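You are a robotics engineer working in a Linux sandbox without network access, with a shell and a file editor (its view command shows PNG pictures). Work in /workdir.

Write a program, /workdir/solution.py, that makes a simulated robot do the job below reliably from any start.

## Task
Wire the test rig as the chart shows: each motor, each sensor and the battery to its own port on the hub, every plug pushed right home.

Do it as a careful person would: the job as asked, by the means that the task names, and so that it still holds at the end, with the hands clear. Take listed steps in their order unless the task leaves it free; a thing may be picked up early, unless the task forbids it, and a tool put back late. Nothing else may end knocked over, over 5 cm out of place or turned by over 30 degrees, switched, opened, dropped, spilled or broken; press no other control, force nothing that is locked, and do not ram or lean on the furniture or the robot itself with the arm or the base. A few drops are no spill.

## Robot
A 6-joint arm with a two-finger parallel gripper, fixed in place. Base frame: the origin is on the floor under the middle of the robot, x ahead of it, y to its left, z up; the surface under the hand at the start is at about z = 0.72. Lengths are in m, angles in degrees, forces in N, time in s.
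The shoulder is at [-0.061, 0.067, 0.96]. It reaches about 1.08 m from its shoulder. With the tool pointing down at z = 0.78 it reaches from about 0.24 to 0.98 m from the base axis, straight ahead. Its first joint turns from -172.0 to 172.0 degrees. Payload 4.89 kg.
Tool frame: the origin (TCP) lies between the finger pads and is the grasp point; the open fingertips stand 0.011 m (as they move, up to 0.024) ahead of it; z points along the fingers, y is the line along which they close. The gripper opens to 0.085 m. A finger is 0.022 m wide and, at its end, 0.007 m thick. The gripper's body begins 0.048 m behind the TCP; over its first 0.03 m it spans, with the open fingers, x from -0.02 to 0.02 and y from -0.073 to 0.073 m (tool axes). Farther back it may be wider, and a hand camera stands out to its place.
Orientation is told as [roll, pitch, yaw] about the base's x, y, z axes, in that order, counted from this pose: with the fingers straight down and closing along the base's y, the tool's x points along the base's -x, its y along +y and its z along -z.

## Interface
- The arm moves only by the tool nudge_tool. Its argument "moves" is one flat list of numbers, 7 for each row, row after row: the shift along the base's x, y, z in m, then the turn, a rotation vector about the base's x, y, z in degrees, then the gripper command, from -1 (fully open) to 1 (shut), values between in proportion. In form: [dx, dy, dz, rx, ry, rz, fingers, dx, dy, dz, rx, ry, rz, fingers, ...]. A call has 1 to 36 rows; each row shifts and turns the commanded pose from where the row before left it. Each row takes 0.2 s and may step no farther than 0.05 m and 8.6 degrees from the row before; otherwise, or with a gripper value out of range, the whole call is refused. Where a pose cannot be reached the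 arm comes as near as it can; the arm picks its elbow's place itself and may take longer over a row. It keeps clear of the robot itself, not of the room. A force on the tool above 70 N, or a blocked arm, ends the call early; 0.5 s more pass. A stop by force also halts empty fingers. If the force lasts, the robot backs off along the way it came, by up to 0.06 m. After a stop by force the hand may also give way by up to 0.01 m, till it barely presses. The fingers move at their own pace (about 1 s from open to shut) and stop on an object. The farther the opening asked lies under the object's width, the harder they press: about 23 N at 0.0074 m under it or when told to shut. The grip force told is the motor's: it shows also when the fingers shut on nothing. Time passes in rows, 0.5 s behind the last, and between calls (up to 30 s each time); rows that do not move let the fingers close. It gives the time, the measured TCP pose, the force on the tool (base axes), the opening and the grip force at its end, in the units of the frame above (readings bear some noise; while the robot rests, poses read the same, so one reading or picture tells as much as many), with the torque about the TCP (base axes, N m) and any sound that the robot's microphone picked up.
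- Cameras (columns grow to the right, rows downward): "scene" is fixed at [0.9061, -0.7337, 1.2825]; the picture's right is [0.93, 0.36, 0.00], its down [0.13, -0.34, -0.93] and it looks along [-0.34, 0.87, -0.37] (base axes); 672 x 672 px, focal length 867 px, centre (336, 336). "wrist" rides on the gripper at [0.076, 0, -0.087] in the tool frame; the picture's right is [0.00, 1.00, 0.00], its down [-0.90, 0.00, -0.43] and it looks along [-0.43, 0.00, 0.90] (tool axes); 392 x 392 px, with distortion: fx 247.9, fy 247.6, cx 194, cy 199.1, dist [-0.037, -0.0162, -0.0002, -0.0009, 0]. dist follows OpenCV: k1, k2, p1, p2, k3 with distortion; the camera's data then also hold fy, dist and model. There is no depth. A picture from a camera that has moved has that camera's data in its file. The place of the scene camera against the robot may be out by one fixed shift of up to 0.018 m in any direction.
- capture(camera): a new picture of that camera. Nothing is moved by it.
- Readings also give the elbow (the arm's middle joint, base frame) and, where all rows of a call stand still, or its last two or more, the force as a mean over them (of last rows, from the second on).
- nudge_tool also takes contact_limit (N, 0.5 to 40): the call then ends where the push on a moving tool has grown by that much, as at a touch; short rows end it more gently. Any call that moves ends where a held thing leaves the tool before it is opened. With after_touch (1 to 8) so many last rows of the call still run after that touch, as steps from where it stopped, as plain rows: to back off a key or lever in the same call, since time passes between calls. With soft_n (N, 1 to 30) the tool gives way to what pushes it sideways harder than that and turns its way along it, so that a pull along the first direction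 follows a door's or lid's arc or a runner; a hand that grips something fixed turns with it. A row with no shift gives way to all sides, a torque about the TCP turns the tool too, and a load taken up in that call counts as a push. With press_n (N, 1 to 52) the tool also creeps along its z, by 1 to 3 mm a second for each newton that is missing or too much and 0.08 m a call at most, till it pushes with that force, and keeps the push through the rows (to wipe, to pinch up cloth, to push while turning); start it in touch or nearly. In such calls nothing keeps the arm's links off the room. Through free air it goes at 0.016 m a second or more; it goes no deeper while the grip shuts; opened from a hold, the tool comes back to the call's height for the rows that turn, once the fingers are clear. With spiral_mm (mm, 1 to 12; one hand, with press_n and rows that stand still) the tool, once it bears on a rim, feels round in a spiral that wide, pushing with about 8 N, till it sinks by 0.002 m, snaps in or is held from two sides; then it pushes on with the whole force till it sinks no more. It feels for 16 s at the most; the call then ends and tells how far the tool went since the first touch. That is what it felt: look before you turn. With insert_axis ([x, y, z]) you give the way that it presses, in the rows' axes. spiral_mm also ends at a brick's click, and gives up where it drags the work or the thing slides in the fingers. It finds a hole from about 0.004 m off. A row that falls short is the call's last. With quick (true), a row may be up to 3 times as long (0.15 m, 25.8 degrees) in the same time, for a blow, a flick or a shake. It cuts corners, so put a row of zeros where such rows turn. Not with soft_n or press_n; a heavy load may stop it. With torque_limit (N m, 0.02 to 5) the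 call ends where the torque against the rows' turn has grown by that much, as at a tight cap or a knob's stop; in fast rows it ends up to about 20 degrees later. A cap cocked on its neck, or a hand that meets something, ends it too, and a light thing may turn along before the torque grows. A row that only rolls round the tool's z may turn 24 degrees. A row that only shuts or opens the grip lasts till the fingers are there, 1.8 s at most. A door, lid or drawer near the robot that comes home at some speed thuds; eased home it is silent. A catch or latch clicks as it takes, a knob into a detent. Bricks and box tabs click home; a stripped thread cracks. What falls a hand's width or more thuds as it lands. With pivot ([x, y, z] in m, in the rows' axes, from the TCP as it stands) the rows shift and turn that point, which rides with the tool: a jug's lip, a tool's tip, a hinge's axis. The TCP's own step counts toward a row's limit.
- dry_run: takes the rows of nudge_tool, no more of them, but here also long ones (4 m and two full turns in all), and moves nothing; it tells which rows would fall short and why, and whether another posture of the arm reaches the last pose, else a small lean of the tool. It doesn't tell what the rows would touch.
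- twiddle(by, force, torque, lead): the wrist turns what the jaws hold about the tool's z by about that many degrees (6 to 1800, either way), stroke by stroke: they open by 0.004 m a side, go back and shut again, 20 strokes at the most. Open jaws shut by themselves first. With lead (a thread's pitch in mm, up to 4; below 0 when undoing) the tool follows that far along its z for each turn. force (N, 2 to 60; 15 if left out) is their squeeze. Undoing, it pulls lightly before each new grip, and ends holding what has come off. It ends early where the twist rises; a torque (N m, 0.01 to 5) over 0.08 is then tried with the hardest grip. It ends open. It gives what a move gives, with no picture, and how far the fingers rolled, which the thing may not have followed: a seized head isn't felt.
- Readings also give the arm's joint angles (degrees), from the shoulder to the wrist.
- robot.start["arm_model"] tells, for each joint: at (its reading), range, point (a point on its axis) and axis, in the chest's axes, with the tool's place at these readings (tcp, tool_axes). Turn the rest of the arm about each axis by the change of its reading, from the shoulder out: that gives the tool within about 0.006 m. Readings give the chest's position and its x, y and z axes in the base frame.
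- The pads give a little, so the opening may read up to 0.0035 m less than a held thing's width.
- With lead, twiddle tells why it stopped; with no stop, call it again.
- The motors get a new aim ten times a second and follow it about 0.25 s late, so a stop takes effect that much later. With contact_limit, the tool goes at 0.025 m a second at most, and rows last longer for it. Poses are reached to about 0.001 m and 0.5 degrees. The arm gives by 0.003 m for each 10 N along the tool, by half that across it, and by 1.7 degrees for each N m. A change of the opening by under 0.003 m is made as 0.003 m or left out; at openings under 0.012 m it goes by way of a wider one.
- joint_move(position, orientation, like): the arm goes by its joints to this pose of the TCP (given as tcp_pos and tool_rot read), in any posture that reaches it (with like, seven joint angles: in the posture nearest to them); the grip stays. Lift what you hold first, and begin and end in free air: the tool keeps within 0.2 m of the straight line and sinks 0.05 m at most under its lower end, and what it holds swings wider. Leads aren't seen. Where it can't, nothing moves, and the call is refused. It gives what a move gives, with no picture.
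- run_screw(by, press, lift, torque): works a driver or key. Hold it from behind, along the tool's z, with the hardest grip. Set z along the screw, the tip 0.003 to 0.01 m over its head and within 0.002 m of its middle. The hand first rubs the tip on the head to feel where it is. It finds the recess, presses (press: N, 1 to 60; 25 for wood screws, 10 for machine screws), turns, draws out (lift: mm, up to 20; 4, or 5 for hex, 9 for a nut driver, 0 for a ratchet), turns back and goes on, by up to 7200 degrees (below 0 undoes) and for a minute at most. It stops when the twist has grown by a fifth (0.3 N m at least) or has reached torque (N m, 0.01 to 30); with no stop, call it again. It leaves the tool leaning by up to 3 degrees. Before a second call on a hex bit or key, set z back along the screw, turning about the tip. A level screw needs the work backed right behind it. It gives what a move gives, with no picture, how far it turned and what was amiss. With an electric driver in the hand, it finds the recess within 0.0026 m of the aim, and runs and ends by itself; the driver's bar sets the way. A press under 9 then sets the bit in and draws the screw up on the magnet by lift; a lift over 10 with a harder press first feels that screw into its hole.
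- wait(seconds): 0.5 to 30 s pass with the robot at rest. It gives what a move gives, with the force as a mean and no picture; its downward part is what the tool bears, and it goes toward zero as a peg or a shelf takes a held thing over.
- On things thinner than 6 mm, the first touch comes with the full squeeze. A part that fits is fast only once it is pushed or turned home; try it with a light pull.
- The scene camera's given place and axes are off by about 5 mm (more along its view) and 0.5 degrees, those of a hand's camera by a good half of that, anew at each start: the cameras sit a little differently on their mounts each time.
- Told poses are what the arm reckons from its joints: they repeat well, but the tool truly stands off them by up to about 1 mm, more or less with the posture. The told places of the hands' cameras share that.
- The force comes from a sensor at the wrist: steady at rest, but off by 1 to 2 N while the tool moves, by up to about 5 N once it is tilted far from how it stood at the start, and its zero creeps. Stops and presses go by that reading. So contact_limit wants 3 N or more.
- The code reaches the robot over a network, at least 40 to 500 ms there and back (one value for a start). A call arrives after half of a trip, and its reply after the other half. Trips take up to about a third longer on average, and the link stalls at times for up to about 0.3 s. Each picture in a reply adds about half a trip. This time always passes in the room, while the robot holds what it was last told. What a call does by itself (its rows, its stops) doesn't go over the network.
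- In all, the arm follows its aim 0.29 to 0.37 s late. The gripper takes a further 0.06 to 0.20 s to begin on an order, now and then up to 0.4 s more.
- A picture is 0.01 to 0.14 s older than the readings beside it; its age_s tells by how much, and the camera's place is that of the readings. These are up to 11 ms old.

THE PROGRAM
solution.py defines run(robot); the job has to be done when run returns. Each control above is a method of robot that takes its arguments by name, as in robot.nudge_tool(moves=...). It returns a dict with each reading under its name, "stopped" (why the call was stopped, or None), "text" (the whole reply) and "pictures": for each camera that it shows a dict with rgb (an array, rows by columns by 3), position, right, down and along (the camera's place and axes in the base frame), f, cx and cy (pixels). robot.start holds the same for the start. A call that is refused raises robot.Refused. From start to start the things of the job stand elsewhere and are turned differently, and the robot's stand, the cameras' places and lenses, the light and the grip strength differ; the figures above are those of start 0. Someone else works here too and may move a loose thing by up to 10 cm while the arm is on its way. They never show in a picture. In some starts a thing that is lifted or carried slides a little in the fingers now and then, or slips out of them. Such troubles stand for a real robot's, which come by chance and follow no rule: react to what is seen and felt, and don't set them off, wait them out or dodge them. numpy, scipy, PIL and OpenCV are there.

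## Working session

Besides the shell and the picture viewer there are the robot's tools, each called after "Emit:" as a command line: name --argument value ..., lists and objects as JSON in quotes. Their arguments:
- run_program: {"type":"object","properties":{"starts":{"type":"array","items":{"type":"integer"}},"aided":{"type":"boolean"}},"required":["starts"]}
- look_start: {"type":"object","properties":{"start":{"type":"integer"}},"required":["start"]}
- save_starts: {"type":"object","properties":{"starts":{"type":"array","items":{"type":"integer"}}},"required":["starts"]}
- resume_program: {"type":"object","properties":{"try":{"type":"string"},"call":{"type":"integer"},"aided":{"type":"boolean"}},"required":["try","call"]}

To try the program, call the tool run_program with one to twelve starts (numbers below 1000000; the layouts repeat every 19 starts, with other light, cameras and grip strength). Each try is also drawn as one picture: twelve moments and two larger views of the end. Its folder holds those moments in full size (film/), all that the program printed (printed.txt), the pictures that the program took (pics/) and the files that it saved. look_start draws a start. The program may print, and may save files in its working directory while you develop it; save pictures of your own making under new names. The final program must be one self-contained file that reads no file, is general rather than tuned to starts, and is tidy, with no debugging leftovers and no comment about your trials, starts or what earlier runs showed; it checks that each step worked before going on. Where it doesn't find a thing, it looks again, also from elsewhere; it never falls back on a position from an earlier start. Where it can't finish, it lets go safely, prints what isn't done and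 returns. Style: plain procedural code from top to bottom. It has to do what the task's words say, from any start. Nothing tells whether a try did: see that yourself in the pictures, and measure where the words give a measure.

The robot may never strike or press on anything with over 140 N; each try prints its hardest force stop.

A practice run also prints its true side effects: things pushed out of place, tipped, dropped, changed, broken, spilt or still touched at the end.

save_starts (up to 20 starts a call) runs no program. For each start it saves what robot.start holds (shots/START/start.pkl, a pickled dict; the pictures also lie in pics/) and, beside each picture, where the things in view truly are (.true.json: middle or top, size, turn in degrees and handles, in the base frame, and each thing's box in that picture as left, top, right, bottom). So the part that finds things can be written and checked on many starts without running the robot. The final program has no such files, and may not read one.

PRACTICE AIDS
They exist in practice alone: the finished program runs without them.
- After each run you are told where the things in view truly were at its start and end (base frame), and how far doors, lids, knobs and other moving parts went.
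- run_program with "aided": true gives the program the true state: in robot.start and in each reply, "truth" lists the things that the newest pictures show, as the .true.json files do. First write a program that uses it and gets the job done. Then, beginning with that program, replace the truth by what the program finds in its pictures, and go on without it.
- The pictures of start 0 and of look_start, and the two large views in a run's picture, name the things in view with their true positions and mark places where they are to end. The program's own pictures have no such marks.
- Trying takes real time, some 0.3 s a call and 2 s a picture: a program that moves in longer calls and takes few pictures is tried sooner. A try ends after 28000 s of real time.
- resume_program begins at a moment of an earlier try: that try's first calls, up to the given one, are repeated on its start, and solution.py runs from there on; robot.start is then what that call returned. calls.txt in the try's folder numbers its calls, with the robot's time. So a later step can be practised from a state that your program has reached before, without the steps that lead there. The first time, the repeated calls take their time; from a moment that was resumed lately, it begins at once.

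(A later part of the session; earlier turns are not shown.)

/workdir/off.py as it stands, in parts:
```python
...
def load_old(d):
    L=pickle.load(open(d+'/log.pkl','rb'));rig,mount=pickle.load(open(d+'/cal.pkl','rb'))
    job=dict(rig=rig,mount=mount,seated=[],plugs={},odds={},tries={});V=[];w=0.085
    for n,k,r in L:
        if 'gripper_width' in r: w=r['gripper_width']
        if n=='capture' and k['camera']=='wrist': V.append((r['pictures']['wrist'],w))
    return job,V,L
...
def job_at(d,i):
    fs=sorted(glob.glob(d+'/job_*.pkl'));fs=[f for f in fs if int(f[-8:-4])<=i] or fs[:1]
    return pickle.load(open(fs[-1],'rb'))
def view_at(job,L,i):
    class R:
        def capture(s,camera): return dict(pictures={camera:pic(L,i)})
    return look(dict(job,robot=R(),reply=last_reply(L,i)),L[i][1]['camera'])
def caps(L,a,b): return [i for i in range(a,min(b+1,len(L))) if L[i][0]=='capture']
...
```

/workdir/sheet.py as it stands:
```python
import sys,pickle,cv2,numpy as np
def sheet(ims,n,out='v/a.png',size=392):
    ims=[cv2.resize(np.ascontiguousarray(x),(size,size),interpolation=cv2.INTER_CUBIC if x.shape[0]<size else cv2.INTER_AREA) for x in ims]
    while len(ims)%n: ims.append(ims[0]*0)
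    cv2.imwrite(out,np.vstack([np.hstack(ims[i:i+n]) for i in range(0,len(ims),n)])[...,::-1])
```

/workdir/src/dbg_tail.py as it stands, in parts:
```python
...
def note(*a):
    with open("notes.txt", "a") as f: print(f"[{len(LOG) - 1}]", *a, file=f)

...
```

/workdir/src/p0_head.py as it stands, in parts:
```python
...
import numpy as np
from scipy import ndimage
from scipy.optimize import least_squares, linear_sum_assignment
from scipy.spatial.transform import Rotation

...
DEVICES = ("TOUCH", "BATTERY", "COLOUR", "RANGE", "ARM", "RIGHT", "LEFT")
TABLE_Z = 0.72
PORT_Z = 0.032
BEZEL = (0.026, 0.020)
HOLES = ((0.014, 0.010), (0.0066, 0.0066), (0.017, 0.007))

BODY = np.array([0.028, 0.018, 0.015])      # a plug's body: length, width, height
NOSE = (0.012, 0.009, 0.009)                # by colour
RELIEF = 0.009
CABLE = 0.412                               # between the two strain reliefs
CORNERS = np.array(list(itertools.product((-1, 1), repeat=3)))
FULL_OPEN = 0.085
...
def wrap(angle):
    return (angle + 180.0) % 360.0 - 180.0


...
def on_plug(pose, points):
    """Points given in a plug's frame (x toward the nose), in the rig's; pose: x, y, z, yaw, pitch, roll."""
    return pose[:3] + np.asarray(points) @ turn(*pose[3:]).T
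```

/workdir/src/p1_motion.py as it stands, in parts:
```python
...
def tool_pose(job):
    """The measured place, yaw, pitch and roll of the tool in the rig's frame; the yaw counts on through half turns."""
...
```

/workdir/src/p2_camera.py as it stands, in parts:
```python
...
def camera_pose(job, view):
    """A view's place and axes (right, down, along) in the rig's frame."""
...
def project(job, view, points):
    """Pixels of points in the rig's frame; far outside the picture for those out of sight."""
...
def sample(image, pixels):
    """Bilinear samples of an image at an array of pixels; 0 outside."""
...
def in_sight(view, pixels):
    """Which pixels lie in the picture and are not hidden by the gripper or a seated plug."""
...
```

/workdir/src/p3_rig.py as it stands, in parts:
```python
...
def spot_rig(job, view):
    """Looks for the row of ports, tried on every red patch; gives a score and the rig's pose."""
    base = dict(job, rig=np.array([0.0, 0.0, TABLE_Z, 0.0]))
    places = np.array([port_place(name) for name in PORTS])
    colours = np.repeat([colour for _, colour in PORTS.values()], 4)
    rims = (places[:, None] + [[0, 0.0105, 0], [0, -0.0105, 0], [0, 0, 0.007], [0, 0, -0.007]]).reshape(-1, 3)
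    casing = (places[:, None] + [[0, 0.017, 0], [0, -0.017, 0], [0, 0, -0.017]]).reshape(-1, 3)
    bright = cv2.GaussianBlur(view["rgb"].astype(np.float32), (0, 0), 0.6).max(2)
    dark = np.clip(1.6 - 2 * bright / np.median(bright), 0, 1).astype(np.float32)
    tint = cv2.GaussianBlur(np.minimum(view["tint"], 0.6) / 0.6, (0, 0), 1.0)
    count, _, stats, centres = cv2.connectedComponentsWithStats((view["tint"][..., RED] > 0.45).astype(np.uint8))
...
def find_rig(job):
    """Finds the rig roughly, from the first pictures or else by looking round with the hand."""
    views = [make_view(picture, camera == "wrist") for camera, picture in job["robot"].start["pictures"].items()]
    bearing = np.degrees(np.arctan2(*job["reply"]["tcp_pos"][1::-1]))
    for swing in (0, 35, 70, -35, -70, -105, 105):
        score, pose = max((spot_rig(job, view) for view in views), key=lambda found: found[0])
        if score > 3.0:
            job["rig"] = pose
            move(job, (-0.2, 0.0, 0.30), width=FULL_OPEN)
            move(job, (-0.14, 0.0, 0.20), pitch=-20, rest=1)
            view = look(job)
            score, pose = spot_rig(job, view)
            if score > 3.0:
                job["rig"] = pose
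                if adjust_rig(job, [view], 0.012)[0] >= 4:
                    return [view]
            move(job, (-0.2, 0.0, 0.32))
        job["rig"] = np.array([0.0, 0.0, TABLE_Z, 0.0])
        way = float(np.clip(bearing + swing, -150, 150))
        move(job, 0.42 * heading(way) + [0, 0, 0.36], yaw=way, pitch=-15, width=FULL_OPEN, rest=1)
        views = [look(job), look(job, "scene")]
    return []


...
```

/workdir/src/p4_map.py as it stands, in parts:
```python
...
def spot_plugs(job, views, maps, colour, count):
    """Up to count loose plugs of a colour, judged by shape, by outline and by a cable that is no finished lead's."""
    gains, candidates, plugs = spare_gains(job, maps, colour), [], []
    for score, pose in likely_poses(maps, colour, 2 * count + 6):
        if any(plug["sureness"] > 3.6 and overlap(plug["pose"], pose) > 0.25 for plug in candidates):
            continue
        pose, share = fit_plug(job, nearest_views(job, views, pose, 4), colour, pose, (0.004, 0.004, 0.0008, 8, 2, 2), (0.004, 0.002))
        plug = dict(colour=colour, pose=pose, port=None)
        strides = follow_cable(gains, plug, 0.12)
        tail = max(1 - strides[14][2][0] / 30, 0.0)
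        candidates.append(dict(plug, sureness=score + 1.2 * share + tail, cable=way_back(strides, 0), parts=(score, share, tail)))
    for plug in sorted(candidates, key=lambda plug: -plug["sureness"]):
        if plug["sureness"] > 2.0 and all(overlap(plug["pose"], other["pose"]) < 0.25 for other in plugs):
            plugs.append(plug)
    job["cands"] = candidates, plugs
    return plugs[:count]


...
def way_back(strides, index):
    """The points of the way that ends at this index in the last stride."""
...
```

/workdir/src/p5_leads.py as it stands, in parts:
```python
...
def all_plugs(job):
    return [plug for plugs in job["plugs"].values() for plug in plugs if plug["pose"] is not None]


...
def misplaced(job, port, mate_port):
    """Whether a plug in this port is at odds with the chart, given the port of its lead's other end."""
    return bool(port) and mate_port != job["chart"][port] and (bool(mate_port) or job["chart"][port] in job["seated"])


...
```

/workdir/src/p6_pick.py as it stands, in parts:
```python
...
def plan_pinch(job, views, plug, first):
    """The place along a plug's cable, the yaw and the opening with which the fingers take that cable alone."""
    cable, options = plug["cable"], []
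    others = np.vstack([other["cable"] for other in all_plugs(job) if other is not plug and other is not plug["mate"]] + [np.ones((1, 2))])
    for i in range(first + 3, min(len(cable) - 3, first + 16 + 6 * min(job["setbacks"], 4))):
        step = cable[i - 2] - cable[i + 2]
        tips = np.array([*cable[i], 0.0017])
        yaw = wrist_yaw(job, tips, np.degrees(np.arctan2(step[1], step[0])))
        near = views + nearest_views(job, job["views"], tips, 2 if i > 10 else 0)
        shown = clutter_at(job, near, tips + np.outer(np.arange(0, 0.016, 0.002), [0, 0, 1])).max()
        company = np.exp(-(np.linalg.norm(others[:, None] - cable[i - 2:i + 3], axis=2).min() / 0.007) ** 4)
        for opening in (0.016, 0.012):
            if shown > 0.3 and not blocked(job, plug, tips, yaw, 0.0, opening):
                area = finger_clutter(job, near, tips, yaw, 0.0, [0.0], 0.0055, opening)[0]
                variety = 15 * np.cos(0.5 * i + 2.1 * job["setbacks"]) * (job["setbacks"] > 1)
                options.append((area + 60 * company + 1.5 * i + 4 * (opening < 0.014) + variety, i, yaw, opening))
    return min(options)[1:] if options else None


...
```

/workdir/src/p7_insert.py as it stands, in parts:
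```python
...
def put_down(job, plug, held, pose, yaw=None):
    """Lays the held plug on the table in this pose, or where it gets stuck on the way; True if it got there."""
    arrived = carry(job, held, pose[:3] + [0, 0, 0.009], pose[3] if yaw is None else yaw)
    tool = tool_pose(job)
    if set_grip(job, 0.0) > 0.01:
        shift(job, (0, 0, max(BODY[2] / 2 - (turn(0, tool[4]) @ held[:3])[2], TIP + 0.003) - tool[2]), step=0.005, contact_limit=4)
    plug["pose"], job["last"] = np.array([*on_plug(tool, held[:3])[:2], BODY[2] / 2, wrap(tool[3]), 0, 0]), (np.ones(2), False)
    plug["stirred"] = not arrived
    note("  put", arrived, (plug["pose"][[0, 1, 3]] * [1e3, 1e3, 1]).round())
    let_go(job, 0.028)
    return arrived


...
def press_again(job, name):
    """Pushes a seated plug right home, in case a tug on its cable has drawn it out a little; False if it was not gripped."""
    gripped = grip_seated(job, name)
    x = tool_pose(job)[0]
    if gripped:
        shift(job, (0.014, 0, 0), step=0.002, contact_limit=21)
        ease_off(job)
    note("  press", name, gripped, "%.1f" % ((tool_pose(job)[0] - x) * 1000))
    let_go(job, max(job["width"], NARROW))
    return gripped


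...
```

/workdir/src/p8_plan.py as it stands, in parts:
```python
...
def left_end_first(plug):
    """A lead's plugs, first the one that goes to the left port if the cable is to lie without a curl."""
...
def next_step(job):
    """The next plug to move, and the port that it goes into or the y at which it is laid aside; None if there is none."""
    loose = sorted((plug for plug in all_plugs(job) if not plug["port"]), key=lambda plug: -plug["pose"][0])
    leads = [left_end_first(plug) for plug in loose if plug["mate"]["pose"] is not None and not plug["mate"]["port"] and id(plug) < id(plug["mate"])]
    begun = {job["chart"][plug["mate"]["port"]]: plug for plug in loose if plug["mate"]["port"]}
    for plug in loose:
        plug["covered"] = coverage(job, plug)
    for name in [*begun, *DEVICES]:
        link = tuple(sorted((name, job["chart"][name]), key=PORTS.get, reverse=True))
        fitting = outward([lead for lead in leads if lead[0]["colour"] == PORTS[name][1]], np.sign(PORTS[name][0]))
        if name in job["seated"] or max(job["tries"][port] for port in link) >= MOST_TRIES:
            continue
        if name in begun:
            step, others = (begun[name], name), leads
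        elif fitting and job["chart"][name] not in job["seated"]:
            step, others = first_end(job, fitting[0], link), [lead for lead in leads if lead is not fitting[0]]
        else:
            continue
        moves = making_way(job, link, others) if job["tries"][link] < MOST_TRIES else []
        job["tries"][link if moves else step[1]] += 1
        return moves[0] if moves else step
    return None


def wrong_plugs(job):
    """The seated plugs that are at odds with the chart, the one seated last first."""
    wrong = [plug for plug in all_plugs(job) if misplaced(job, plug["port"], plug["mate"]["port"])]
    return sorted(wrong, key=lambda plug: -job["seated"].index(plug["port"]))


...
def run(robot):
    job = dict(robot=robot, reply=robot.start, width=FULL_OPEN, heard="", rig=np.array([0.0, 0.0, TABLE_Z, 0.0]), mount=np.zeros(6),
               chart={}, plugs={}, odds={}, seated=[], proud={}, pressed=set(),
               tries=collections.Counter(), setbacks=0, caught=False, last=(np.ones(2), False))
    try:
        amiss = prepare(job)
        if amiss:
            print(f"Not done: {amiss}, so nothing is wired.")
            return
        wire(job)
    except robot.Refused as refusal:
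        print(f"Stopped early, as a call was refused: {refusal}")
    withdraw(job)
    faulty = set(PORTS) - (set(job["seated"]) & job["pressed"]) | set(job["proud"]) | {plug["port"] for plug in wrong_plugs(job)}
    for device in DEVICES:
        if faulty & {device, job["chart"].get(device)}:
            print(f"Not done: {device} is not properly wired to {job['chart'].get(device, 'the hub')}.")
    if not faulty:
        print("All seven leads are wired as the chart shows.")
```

View /workdir/v/a.png

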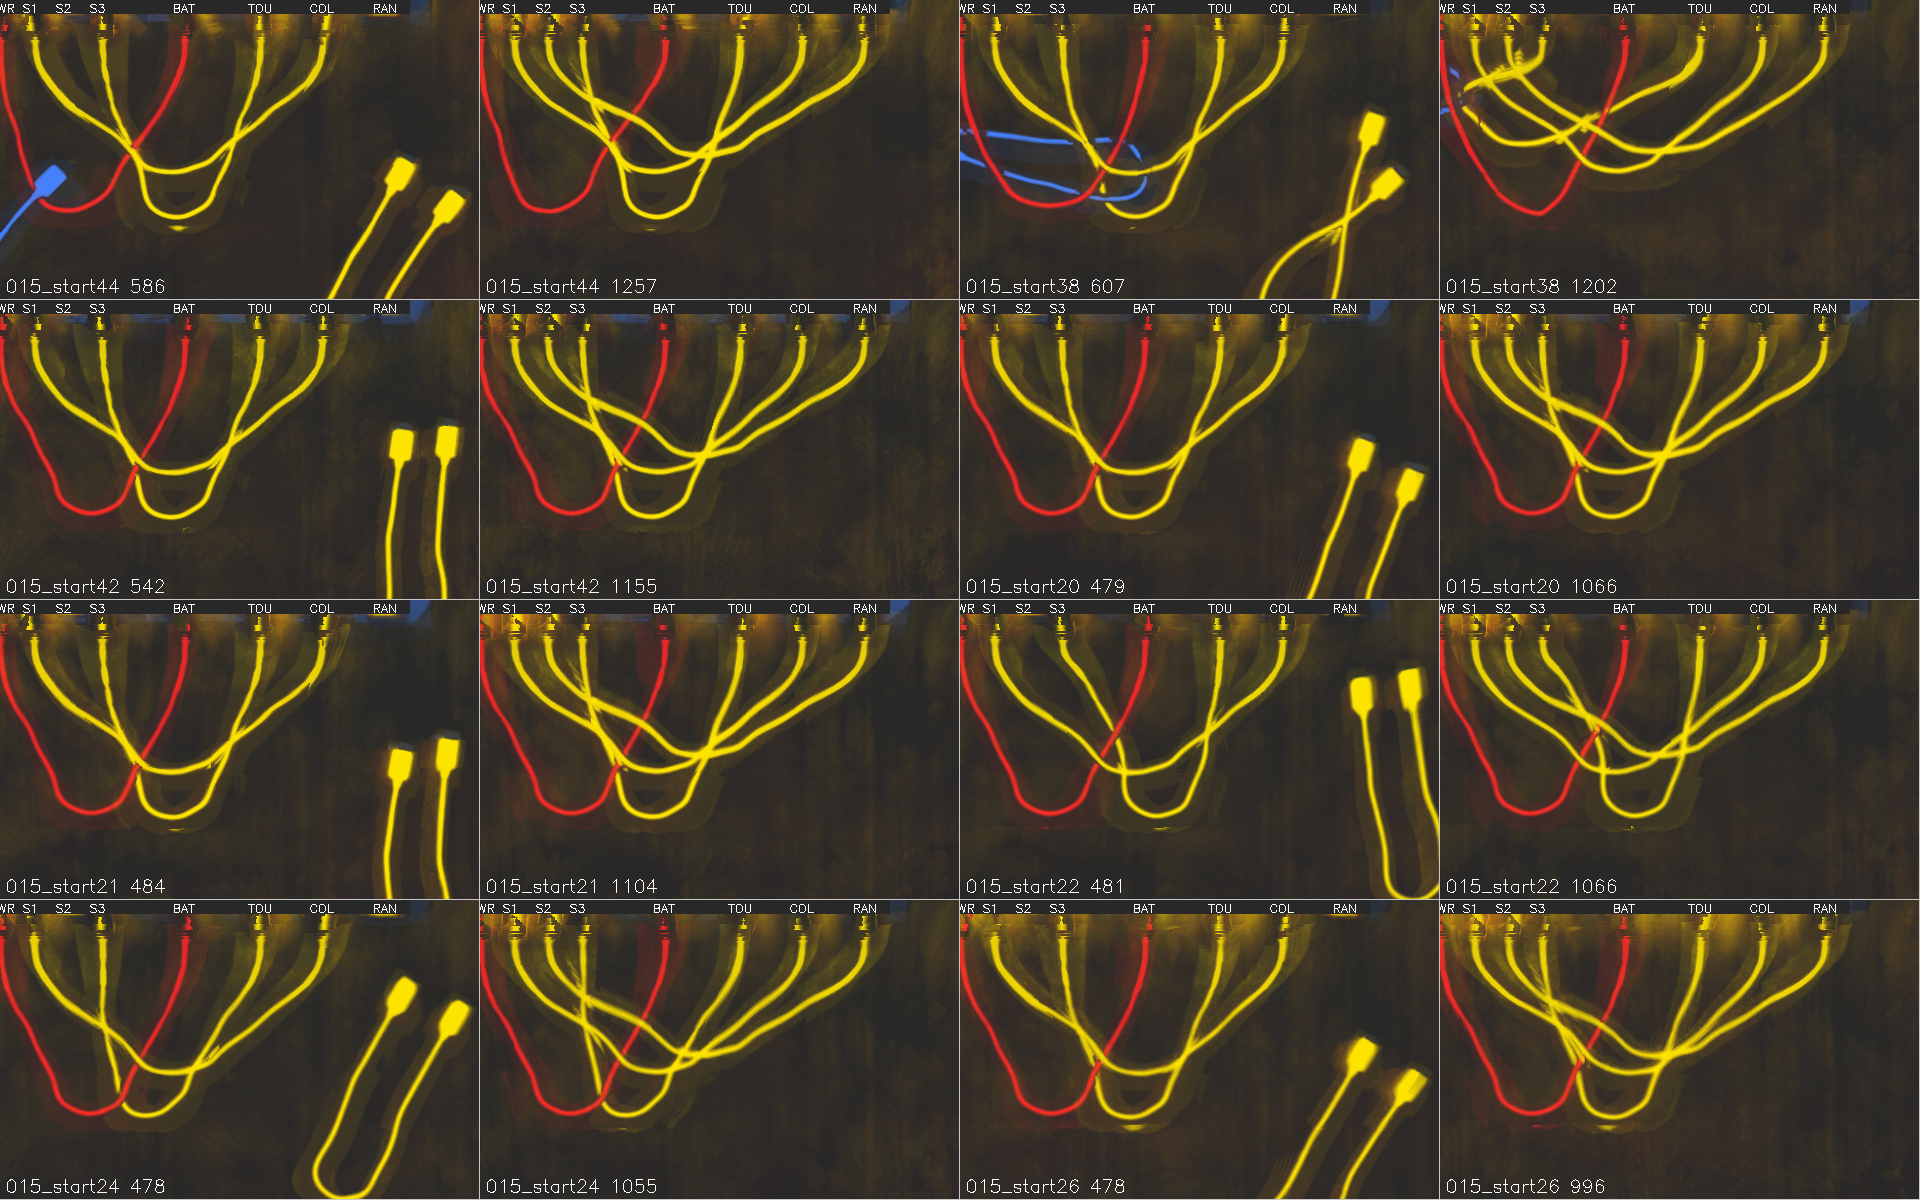

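```bash
cd /workdir && python3 brief.py runs/015_start38 | cut -c1-170 | head -90; cat maps.py
```

```text
58 10 s0 B m77 R Y m90 | Y>-449 (-34 -276 6) c0 w18.0 put [-80. -448. -47.]
 Y>-401 Y>-353 Y>-305
216 8 s0 Y m19 | TOUCH (-126 -73 -16) c0 w18.0 OK
281 12 s1 B m52 R Y m19
281 12 s1 Y m19 | S3 (-26 -12 26) cinf  pinch 3/0 2.8 [-46. -39.]
315 8 s1 Y m23 | S3 (-72 -48 21) c0 w18.0 OK
365 12 s2 B m61 R Y m25 | BATTERY (-45 13 -20) c0 w18.0 OK
427 12 s3 B m57 R Y m25
 PWR
476 12 s4 B m71 R Y m26 | S1 (-161 -305 2) c2 w18.0 OK
 COLOUR
569 12 s6 B m70 Y m80 | S2 (-167 -406 10 -54 4 14) c15 a14 h-2 w19.2 back 0.0192 None put [-179. -426. -45.]
607 8 s6 Y m111 | S2 (-179 -427 -47) c2 w18.0 OK
653 8 s7 Y m119 | RANGE (-133 -373 -75) c0 w18.0 OK
701 10 s8 B m70 Y m120 | B>275 (-70 218 6) c0 w18.0 put [-100. 276. 25.]
 B>227
775 8 s8 B m50 | ARM (-144 18 69) cinf  pinch 14/0 2.0 [-28. -29.]
809 8 s8 B m58 proud {'PWR': 1.2} P PWR True 2.1
838 10 s8 B m65 R Y m120 | ARM (-125 15 80) c0 w18.0 OK
 M1
920 8 s10 B m65 | M3 (-80 226 29) c2 w18.0 OK
 RIGHT
993 6 s12 B m82 | M2 (-70 310 17) c2 w18.0 OK
1035 8 s13 B m90 | LEFT (-86 352 54) c0 w18.0 OK
1072 6 s14 B m115 P P P P P P P P P P P P P P
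1202 10 s14 B m120 R Y m120
import sys,glob,cv2,numpy as np
d=sys.argv[1];a,b=int(sys.argv[2]),int(sys.argv[3]);x0,x1=(int(sys.argv[4]),int(sys.argv[5])) if len(sys.argv)>4 else (130,1130)
fs=[f for f in sorted(glob.glob(d+'/map_*.png')) if a<=int(f[-8:-4])<=b];o=[]
for f in fs:
    im=cv2.imread(f);im[395:430,130:230]=40;im=im[15:345,x0:x1].copy();cv2.putText(im,f[-8:-4],(5,320),0,0.7,(255,255,255),2);im[-1]=200;im[:,-1]=200;o.append(im)
n=max(1,2000//(x1-x0))
while len(o)%n:o.append(o[0]*0)
im=np.vstack([np.hstack(o[i:i+n]) for i in range(0,len(o),n)]);cv2.imwrite('v/a.png',im);print(len(fs),im.shape)
```

```bash
cd /workdir && python3 maps.py runs/015_start38 58 920 330 990
```

```text
21 (2310, 1980, 3)
```

View /workdir/v/a.png

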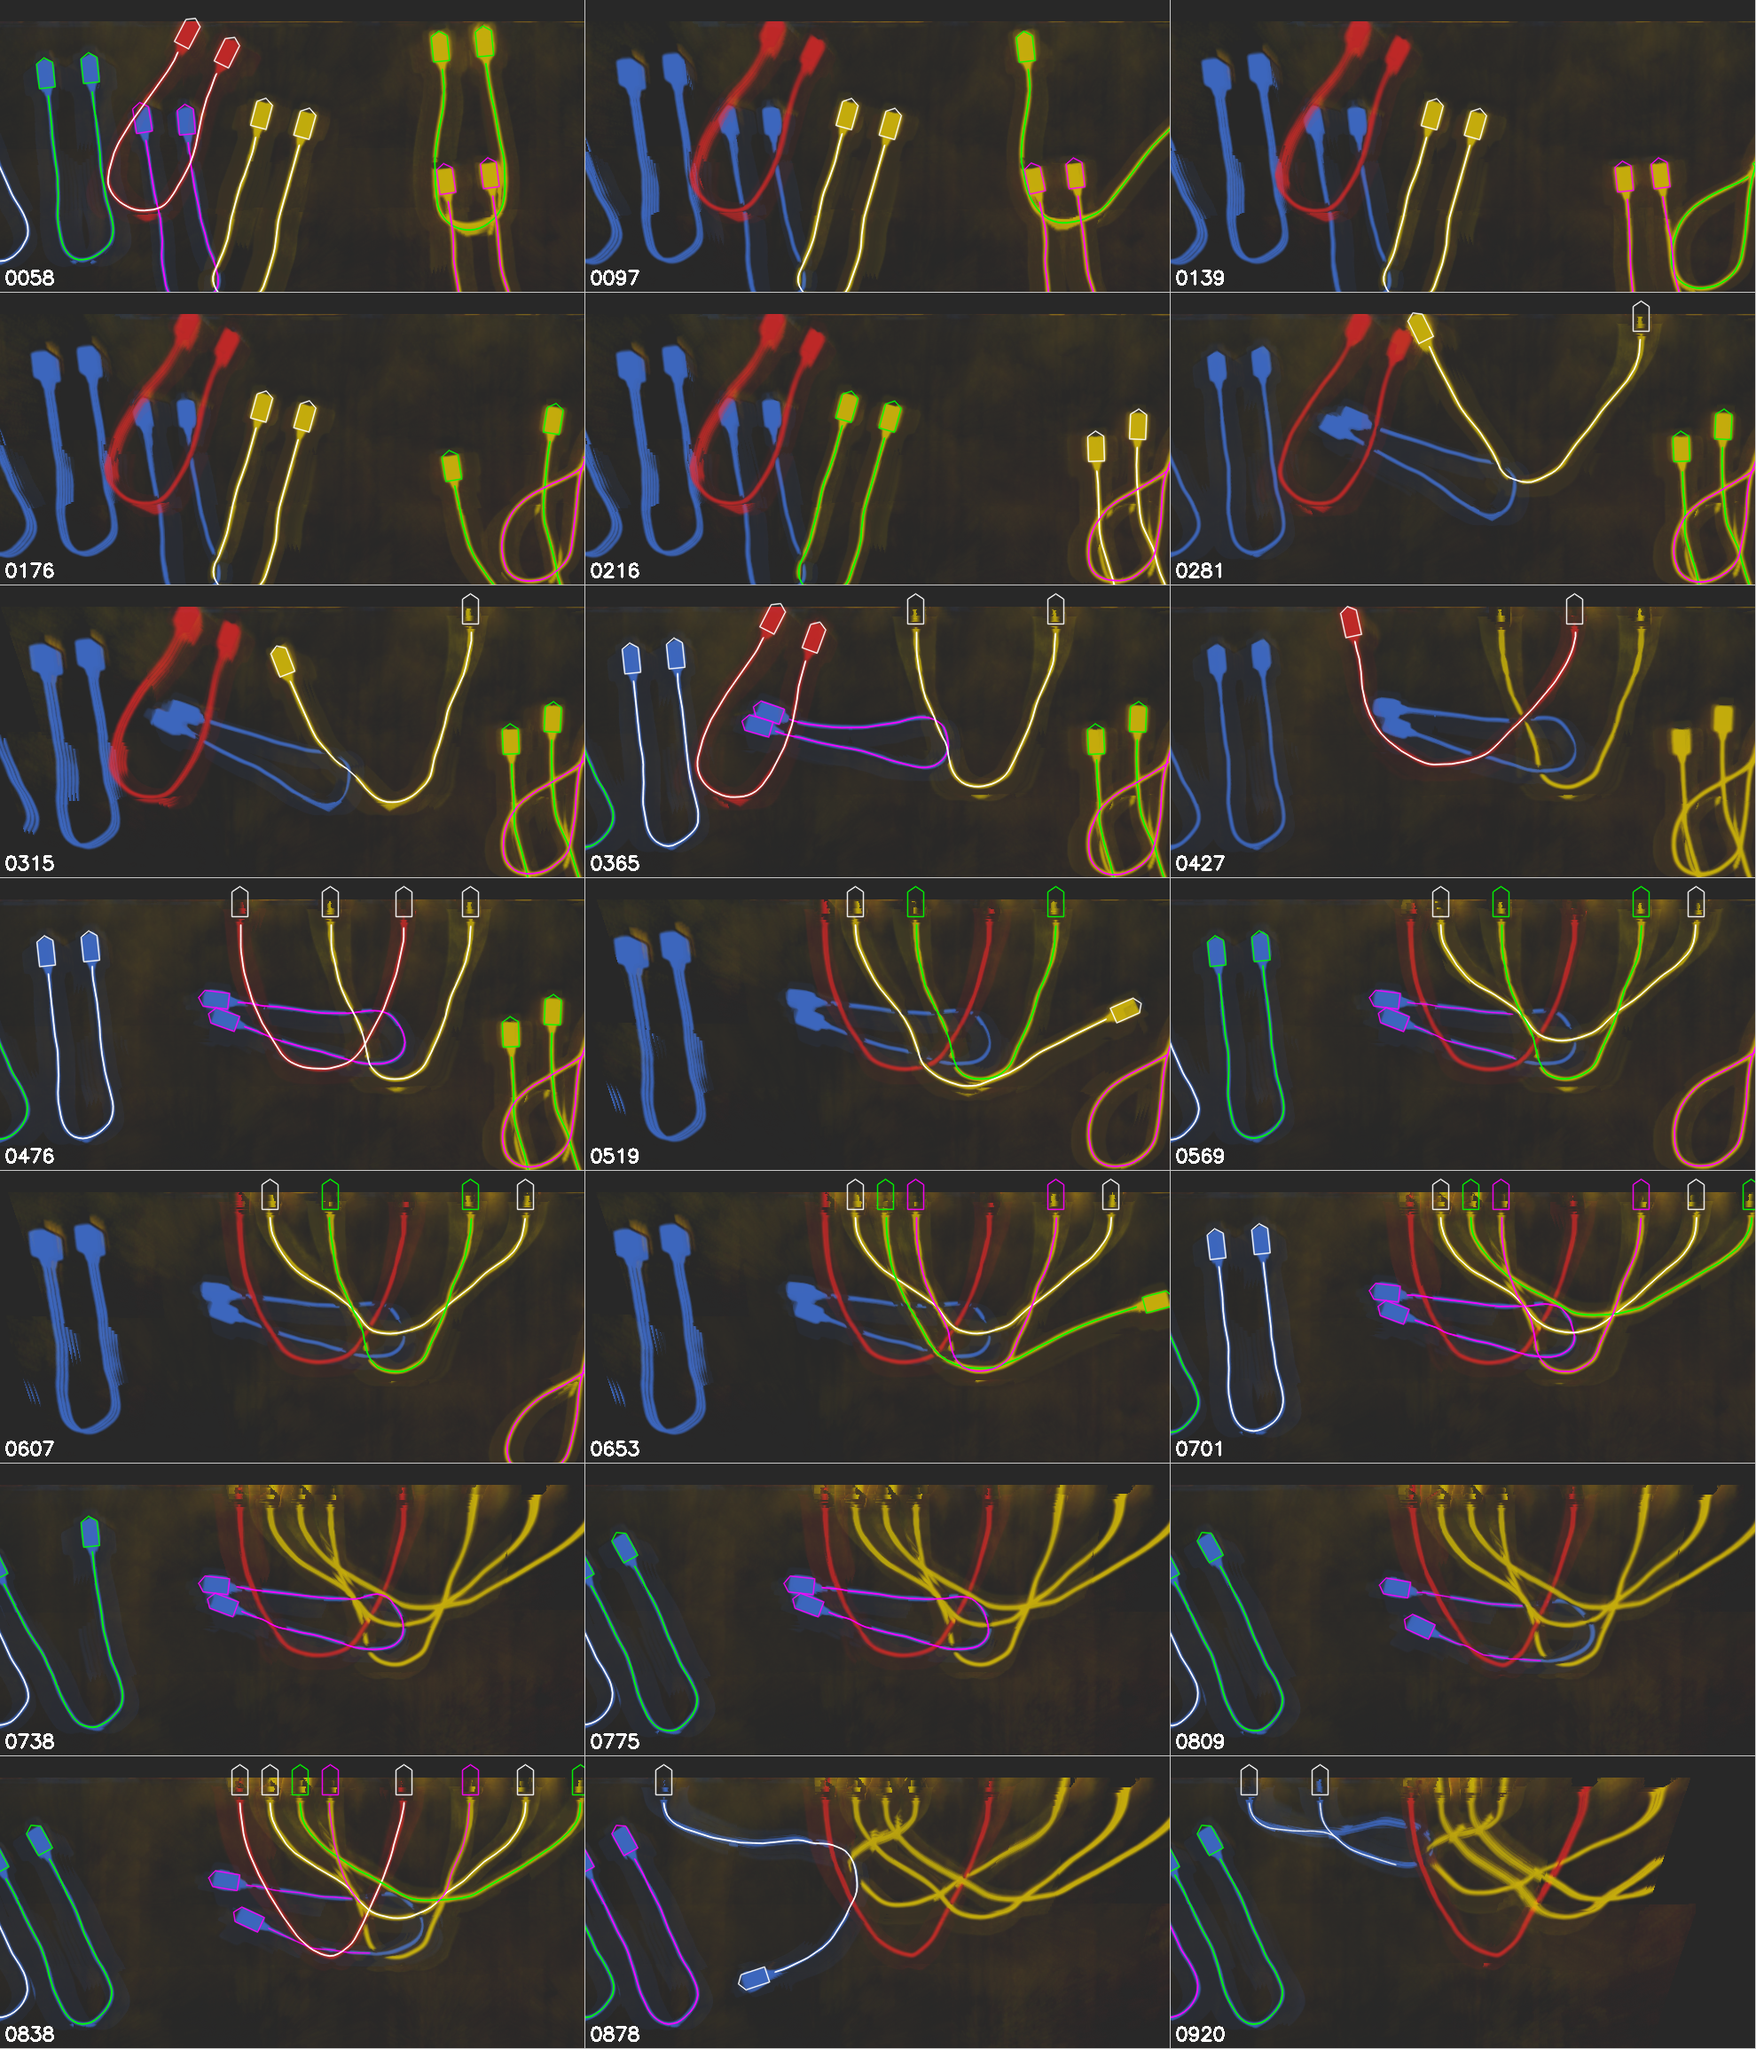

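```bash
cd /workdir && cat > lab.py <<'EOF'
exec(open('off.py').read())
runs={}
for d in sorted(glob.glob('runs/01[1245]_start*')):
    if os.path.exists(d+'/log.pkl'): runs[int(d.split('start')[1])%19]=d
rows=[]
for k in sorted(runs):
    d=runs[k];f=open(d+'/log.pkl','rb');L=[pickle.load(f) for _ in range(45)]
    job=job_at(d,0);V=[view_at(job,L,i) for i in caps(L,1,44) if L[i][1]['camera']=='wrist']
    z,y=np.mgrid[0.075:0.0:-0.0009,0.38:-0.43:-0.00045]
    P=np.dstack([0*y,y,z]);best=np.zeros(y.shape);im=np.zeros((*y.shape,3),np.uint8)
    for v in V:
        px=project(job,v,P);ray=P-camera_pose(job,v)[0];n=np.linalg.norm(ray,axis=-1)
        w=in_sight(v,px)*ray[...,0]/n**2
        s=sample(v['rgb'],px);m=w>best;im[m]=s[m];best=np.maximum(best,w)
    cv2.putText(im,str(k),(2,20),0,0.7,(255,0,255),2);rows.append(im)
cv2.imwrite('v/a.png',np.vstack(rows)[...,::-1]);print(sorted(runs))
EOF
python3 lab.py
```

```text
[0, 1, 2, 3, 4, 5, 6, 7, 8, 9, 10, 11, 12, 13, 14, 15, 16, 17, 18]
```

View /workdir/v/a.png

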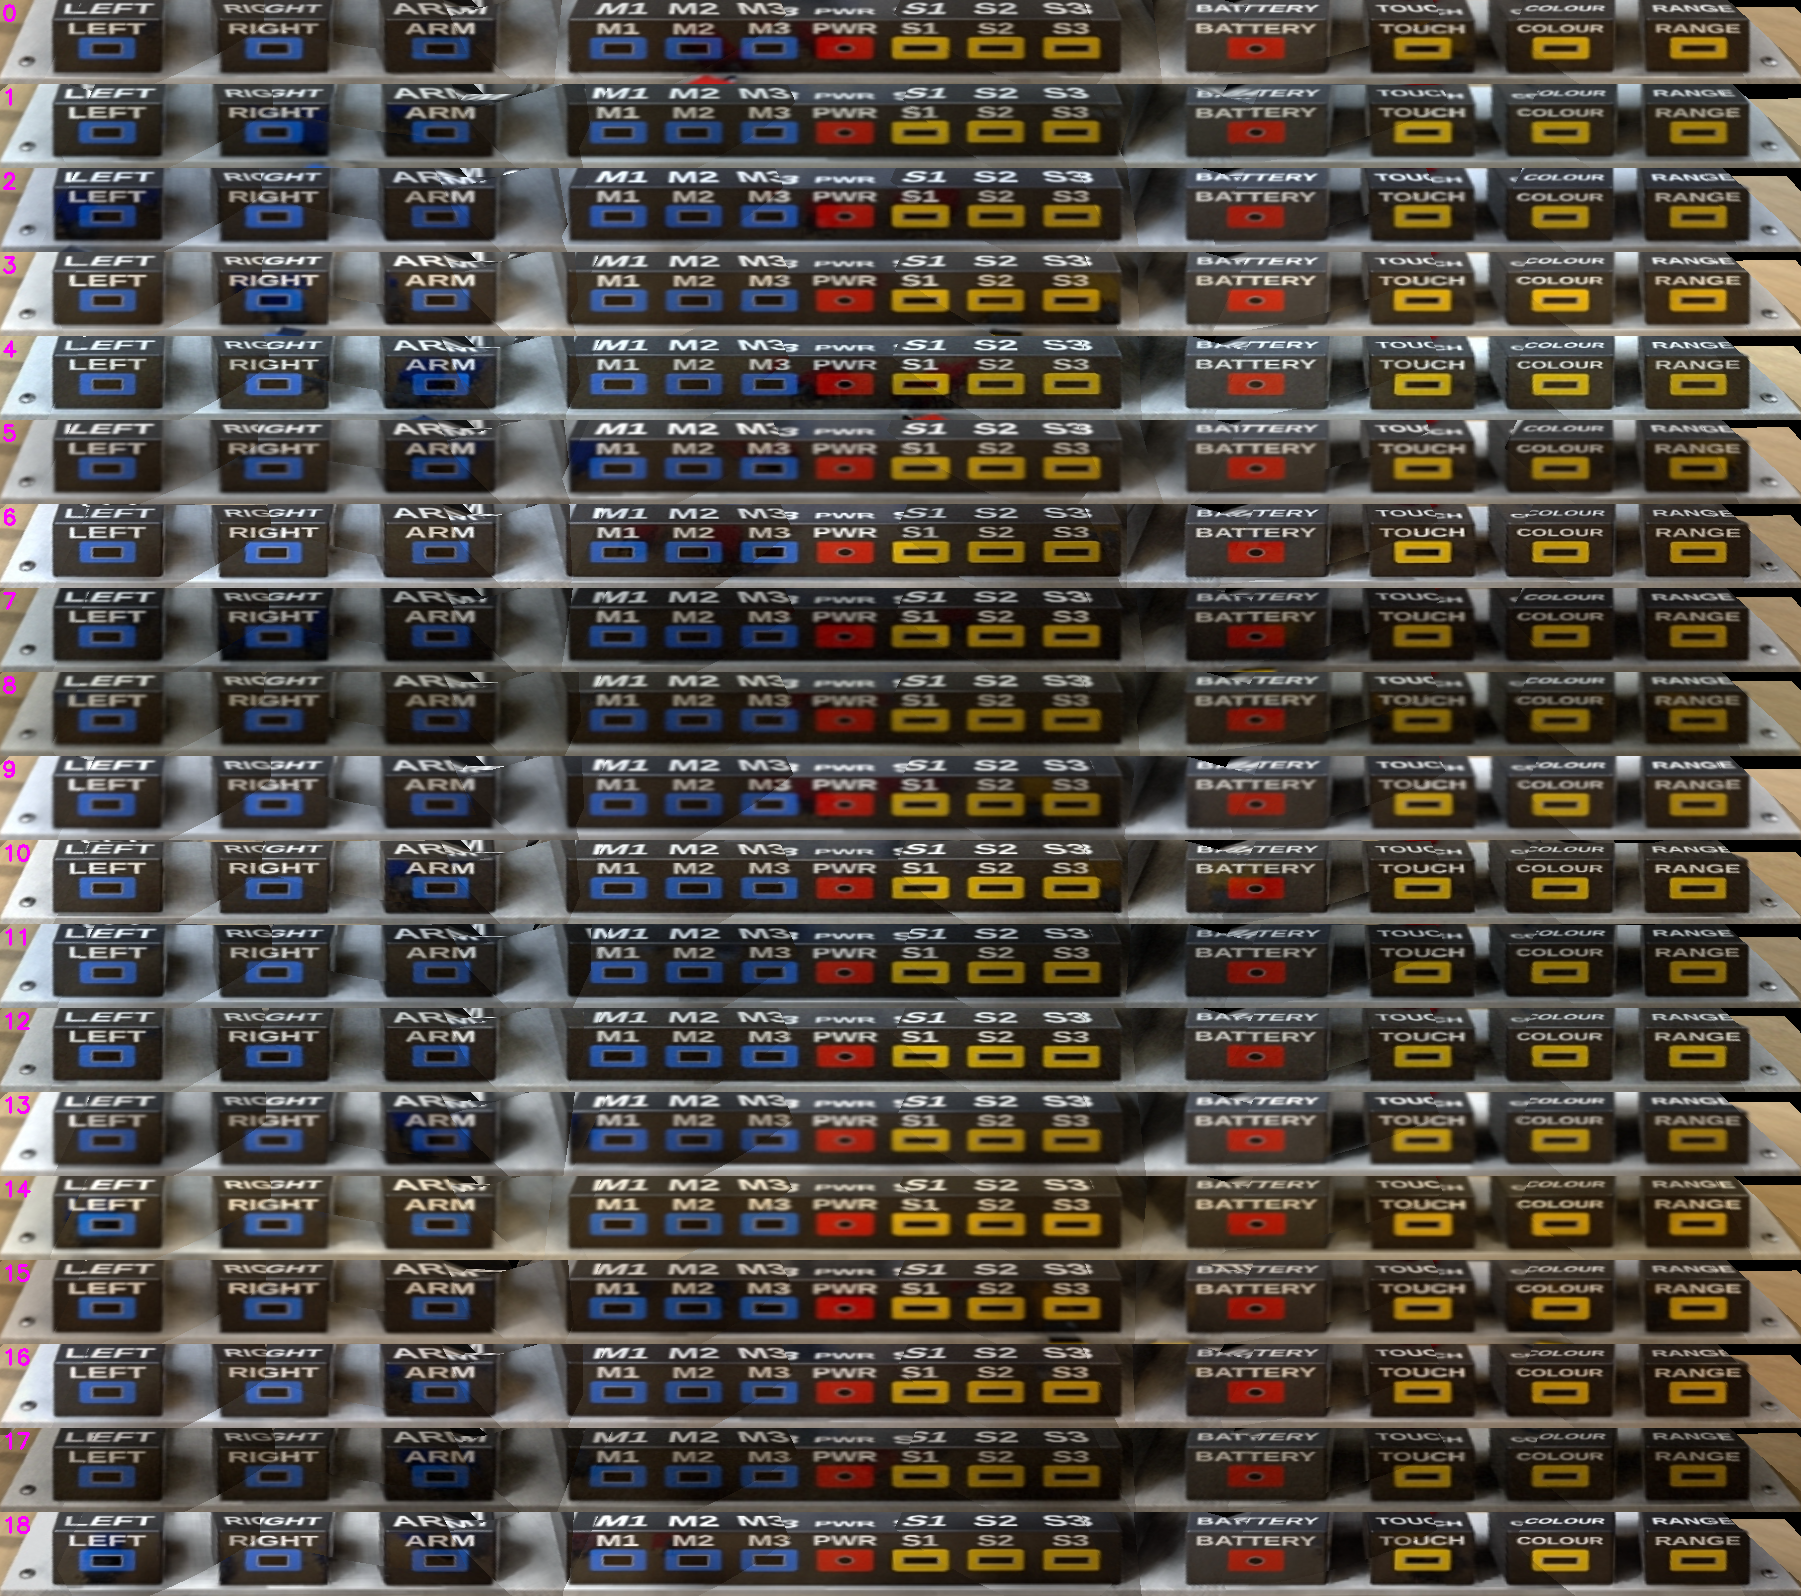

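```bash
cd /workdir && cp -r src src_old7 && python3 - <<'EOF'
import re
def sub(f,a,b):
    p='src/'+f;s=open(p).read();assert s.count(a)==1,(f,a,s.count(a));open(p,'w').write(s.replace(a,b))
sub('p0_head.py','from scipy import ndimage\nfrom scipy.optimize import least_squares, linear_sum_assignment\n','from scipy.optimize import least_squares\n')
sub('p4_map.py',', cable=way_back(strides, 0), parts=(score, share, tail)))',', cable=way_back(strides, 0)))')
sub('p4_map.py','    job["cands"] = candidates, plugs\n','')
sub('p7_insert.py','    x = tool_pose(job)[0]\n    if gripped:','    if gripped:')
sub('p7_insert.py','''    note("  press", name, gripped, "%.1f" % ((tool_pose(job)[0] - x) * 1000))''','''    note("  press", name, gripped, "%.1f" % (tool_pose(job)[0] * 1000))''')
sub('p8_plan.py','''    leads = [left_end_first(plug) for plug in loose if plug["mate"]["pose"] is not None and not plug["mate"]["port"] and id(plug) < id(plug["mate"])]
''','''    leads = [left_end_first(plug) for plug, other in itertools.combinations(loose, 2) if plug["mate"] is other]
''')
sub('p8_plan.py','''    wrong = [plug for plug in all_plugs(job) if misplaced(job, plug["port"], plug["mate"]["port"])]
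''','''    wrong = [plug for plug in all_plugs(job) if plug["port"] in job["seated"] and misplaced(job, plug["port"], plug["mate"]["port"])]
''')
sub('p8_plan.py','''    job = dict(robot=robot, reply=robot.start, width=FULL_OPEN, heard="", rig=np.array([0.0, 0.0, TABLE_Z, 0.0]), mount=np.zeros(6),
               chart={}, plugs={}, odds={}, seated=[], proud={}, pressed=set(),
               tries=collections.Counter(), setbacks=0, caught=False, last=(np.ones(2), False))
''','''    job = dict(
        robot=robot,
        reply=robot.start,              # the latest readings
        width=FULL_OPEN,                # the opening last asked for
        heard="",                       # the sounds since the present move began
        rig=np.array(NO_RIG),           # the rig's place and yaw in the base frame
        mount=np.zeros(6),              # the shift and turn of the hand camera off its told pose
        chart={},                       # for each port, the one that it is to be joined to
        views=[],                       # the pictures of the latest survey
        clutter=None,                   # the map of all leads from these
        plugs={},                       # for each colour, its plugs with their pose, port, cable and mate
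        odds={},                        # for each colour, what speaks against each pairing of its plugs
        seated=[],                      # the ports that hold a plug, in the order of plugging
        proud={},                       # those whose plug stands out, and by how much
        pressed=set(),                  # those whose plug was pressed home after the last lead was moved
        tries=collections.Counter(),    # the goes at each port and at clearing the way for each link
        setbacks=0,                     # the goes since a plug last got where it should
        caught=False,                   # whether a cable caught in one of them
        last=(NOWHERE, False))          # where the last go began, and whether it drew on the cable
''')
sub('p8_plan.py','''    except robot.Refused as refusal:
        print(f"Stopped early, as a call was refused: {refusal}")
''','''    except Exception as error:
        print(f"Stopped early: {error!r}")
''')
sub('p0_head.py','''TABLE_Z = 0.72
PORT_Z = 0.032
BEZEL = (0.026, 0.020)
HOLES = ((0.014, 0.010), (0.0066, 0.0066), (0.017, 0.007))
''','''TABLE_Z = 0.72
NO_RIG = (0.0, 0.0, TABLE_Z, 0.0)           # stands for the rig's pose till it is found
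NOWHERE = (1.0, 1.0)                        # a place far from all leads
PORT_Z = 0.032
BEZEL = (0.026, 0.020)                      # a port's coloured frame: width, height
HOLES = ((0.014, 0.010), (0.0066, 0.0066), (0.017, 0.007))      # the hole in it, by colour
''')
sub('p0_head.py','''NOSE = (0.012, 0.009, 0.009)                # by colour
RELIEF = 0.009
''','''NOSE = (0.012, 0.009, 0.009)                # the length that goes into the port, by colour
RELIEF = 0.009                              # the length of the strain relief behind the body
''')
sub('p3_rig.py','base = dict(job, rig=np.array([0.0, 0.0, TABLE_Z, 0.0]))','base = dict(job, rig=np.array(NO_RIG))')
sub('p3_rig.py','job["rig"] = np.array([0.0, 0.0, TABLE_Z, 0.0])','job["rig"] = np.array(NO_RIG)')
sub('p7_insert.py','''    plug["pose"], job["last"] = np.array([*on_plug(tool, held[:3])[:2], BODY[2] / 2, wrap(tool[3]), 0, 0]), (np.ones(2), False)
    plug["stirred"] = not arrived
''','''    plug.update(pose=np.array([*on_plug(tool, held[:3])[:2], BODY[2] / 2, wrap(tool[3]), 0, 0]), stirred=not arrived)
    job["last"] = NOWHERE, False
''')
sub('p6_pick.py','''    others = np.vstack([other["cable"] for other in all_plugs(job) if other is not plug and other is not plug["mate"]] + [np.ones((1, 2))])
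''','''    others = np.vstack([NOWHERE] + [other["cable"] for other in all_plugs(job) if other is not plug and other is not plug["mate"]])
''')
EOF
cat > final.sh <<'EOF'
cd /workdir; export LC_ALL=C; cat src/p*.py | grep -v '^ *note(' > ${1:-solution.py}; python3 -m py_compile ${1:-solution.py}
EOF
sh final.sh v/final.py; wc -l v/final.py; awk 'length>132{print FILENAME": "FNR": "length}' v/final.py | wc -l;  awk 'length>120' v/final.py | wc -l; awk 'length>132{print FNR": "$0}' v/final.py; python3 -m pyflakes v/final.py 2>&1 | head; grep -n -A1 '^def ' v/final.py | grep -v '"""' | grep -v '^--' | awk -F: '/def /{d=$0;next}{print d}'
```

```text
1515 v/final.py
17
56
188:     return dict(picture, tint=np.clip(np.dstack(tints), 0, 1.2).astype(np.float32), glare=((green > 246) & (blue > 150)).astype(np.uint8),
437:     ranked = sorted(((scores[range(len(words)), order].sum(), order) for order in itertools.permutations(range(len(words)))), reverse=True)
605:     seeing = [view for view in views if in_sight(view, project(job, view, place[None, :3]))[0] and steepness(job, view, place[:3]) > STEEP]
652:         pose, share = fit_plug(job, nearest_views(job, views, pose, 4), colour, pose, (0.004, 0.004, 0.0008, 8, 2, 2), (0.004, 0.002))
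847:         filled = clutter_at(job, near, on_plug(home, list(itertools.product((-0.01, -0.004), (-0.004, 0.004), [BODY[2] / 2])))).mean()
880:         changed = [PORTS[name][1] for name in before ^ set(job["seated"])] + [plug["colour"] for plug in all_plugs(job) if gone(job, bare, plug)]
924:                for out, up in ((0.0, 0.0), (0.007, 0.0), (0.0, 0.009), (0.013, 0.009), (0.0, 0.022), (0.015, 0.022), (0.015, 0.035))]
1152:     """Lifts the held plug over the other leads and brings it to a place; False if it is lost or its cable catches or pulls a plug out."""
1160:         arrived = any(job["reply"]["gripper_width"] > BODY[2] and move(job, *stop, step=0.005, contact_limit=min(5 + job["setbacks"] / 2, 9))
1183:     lines = np.array([[(offset - BODY[0] / 2, aside, 0.0005 - BODY[2] / 2) for offset in offsets] for aside in (-0.007, -0.006, 0.006, 0.007)])
1196:     errors = [(0, 0, 0, 0, 5, 0), (0, 0, 0, 0, -5, 0), (0, 0, 0.002, 0, 0, 0), (0, 0, -0.002, 0, 0, 0), (0, 0.002, 0, 0, 0, 0), (0, -0.002, 0, 0, 0, 0)]
1260:     ahead = on_plug(plug["pose"], list(itertools.product(np.arange(0.018, 0.03, 0.002), (-0.012, -0.008, 0.008, 0.012), (0.004, 0.009))))
1348:     corners = np.array([(0, right), (-0.06, right), (far, (left + right) / 2 - 0.045), (far, (left + right) / 2 + 0.045), (-0.06, left), (0, left)])
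1367:     return min(finger_clutter(job, near, np.array([*pose[:2], SHALLOW]), pose[3], 0.0, [HOLD], BODY[1] / 2 + 0.003, 0.026)[0] / 60, 1.0)
1430:     wrong = [plug for plug in all_plugs(job) if plug["port"] in job["seated"] and misplaced(job, plug["port"], plug["mate"]["port"])]
1452:                 colours = tuple(colour for colour in COLOURS if colour == plug["colour"] or set(ports_of(colour)) - set(job["seated"]))
1453:         elif unpressed := [name for name in PORTS if name in job["seated"] and name not in job["pressed"] and mended.count(name) < 6]:
python3.13: No module named pyflakes
52:def turn(yaw=0.0, pitch=0.0, roll=0.0):
56:def heading(yaw):
60:def wrap(angle):
64:def port_place(name):
68:def ports_of(colour):
72:def seated_pose(name):
97:def tool_force(job):
101:def wrist_allows(job, place, yaw):
163:def rise(job, height):
167:def set_grip(job, width):
192:def look(job, camera="wrist"):
238:def point_at_height(job, view, pixel, height):
476:def steepness(job, view, points):
604:def nearest_views(job, views, place, count):
668:def cable_end(plug):
752:def all_plugs(job):
756:def pairings(items):
907:def tool_over(tips, yaw, lean, back=0.0):
997:def let_go(job, opening):
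1142:def holds_plug(job, within=0.0006):
1278:def pose_near(job, plug):
1332:def unplug(job, plug):
1481:def run(robot):
```

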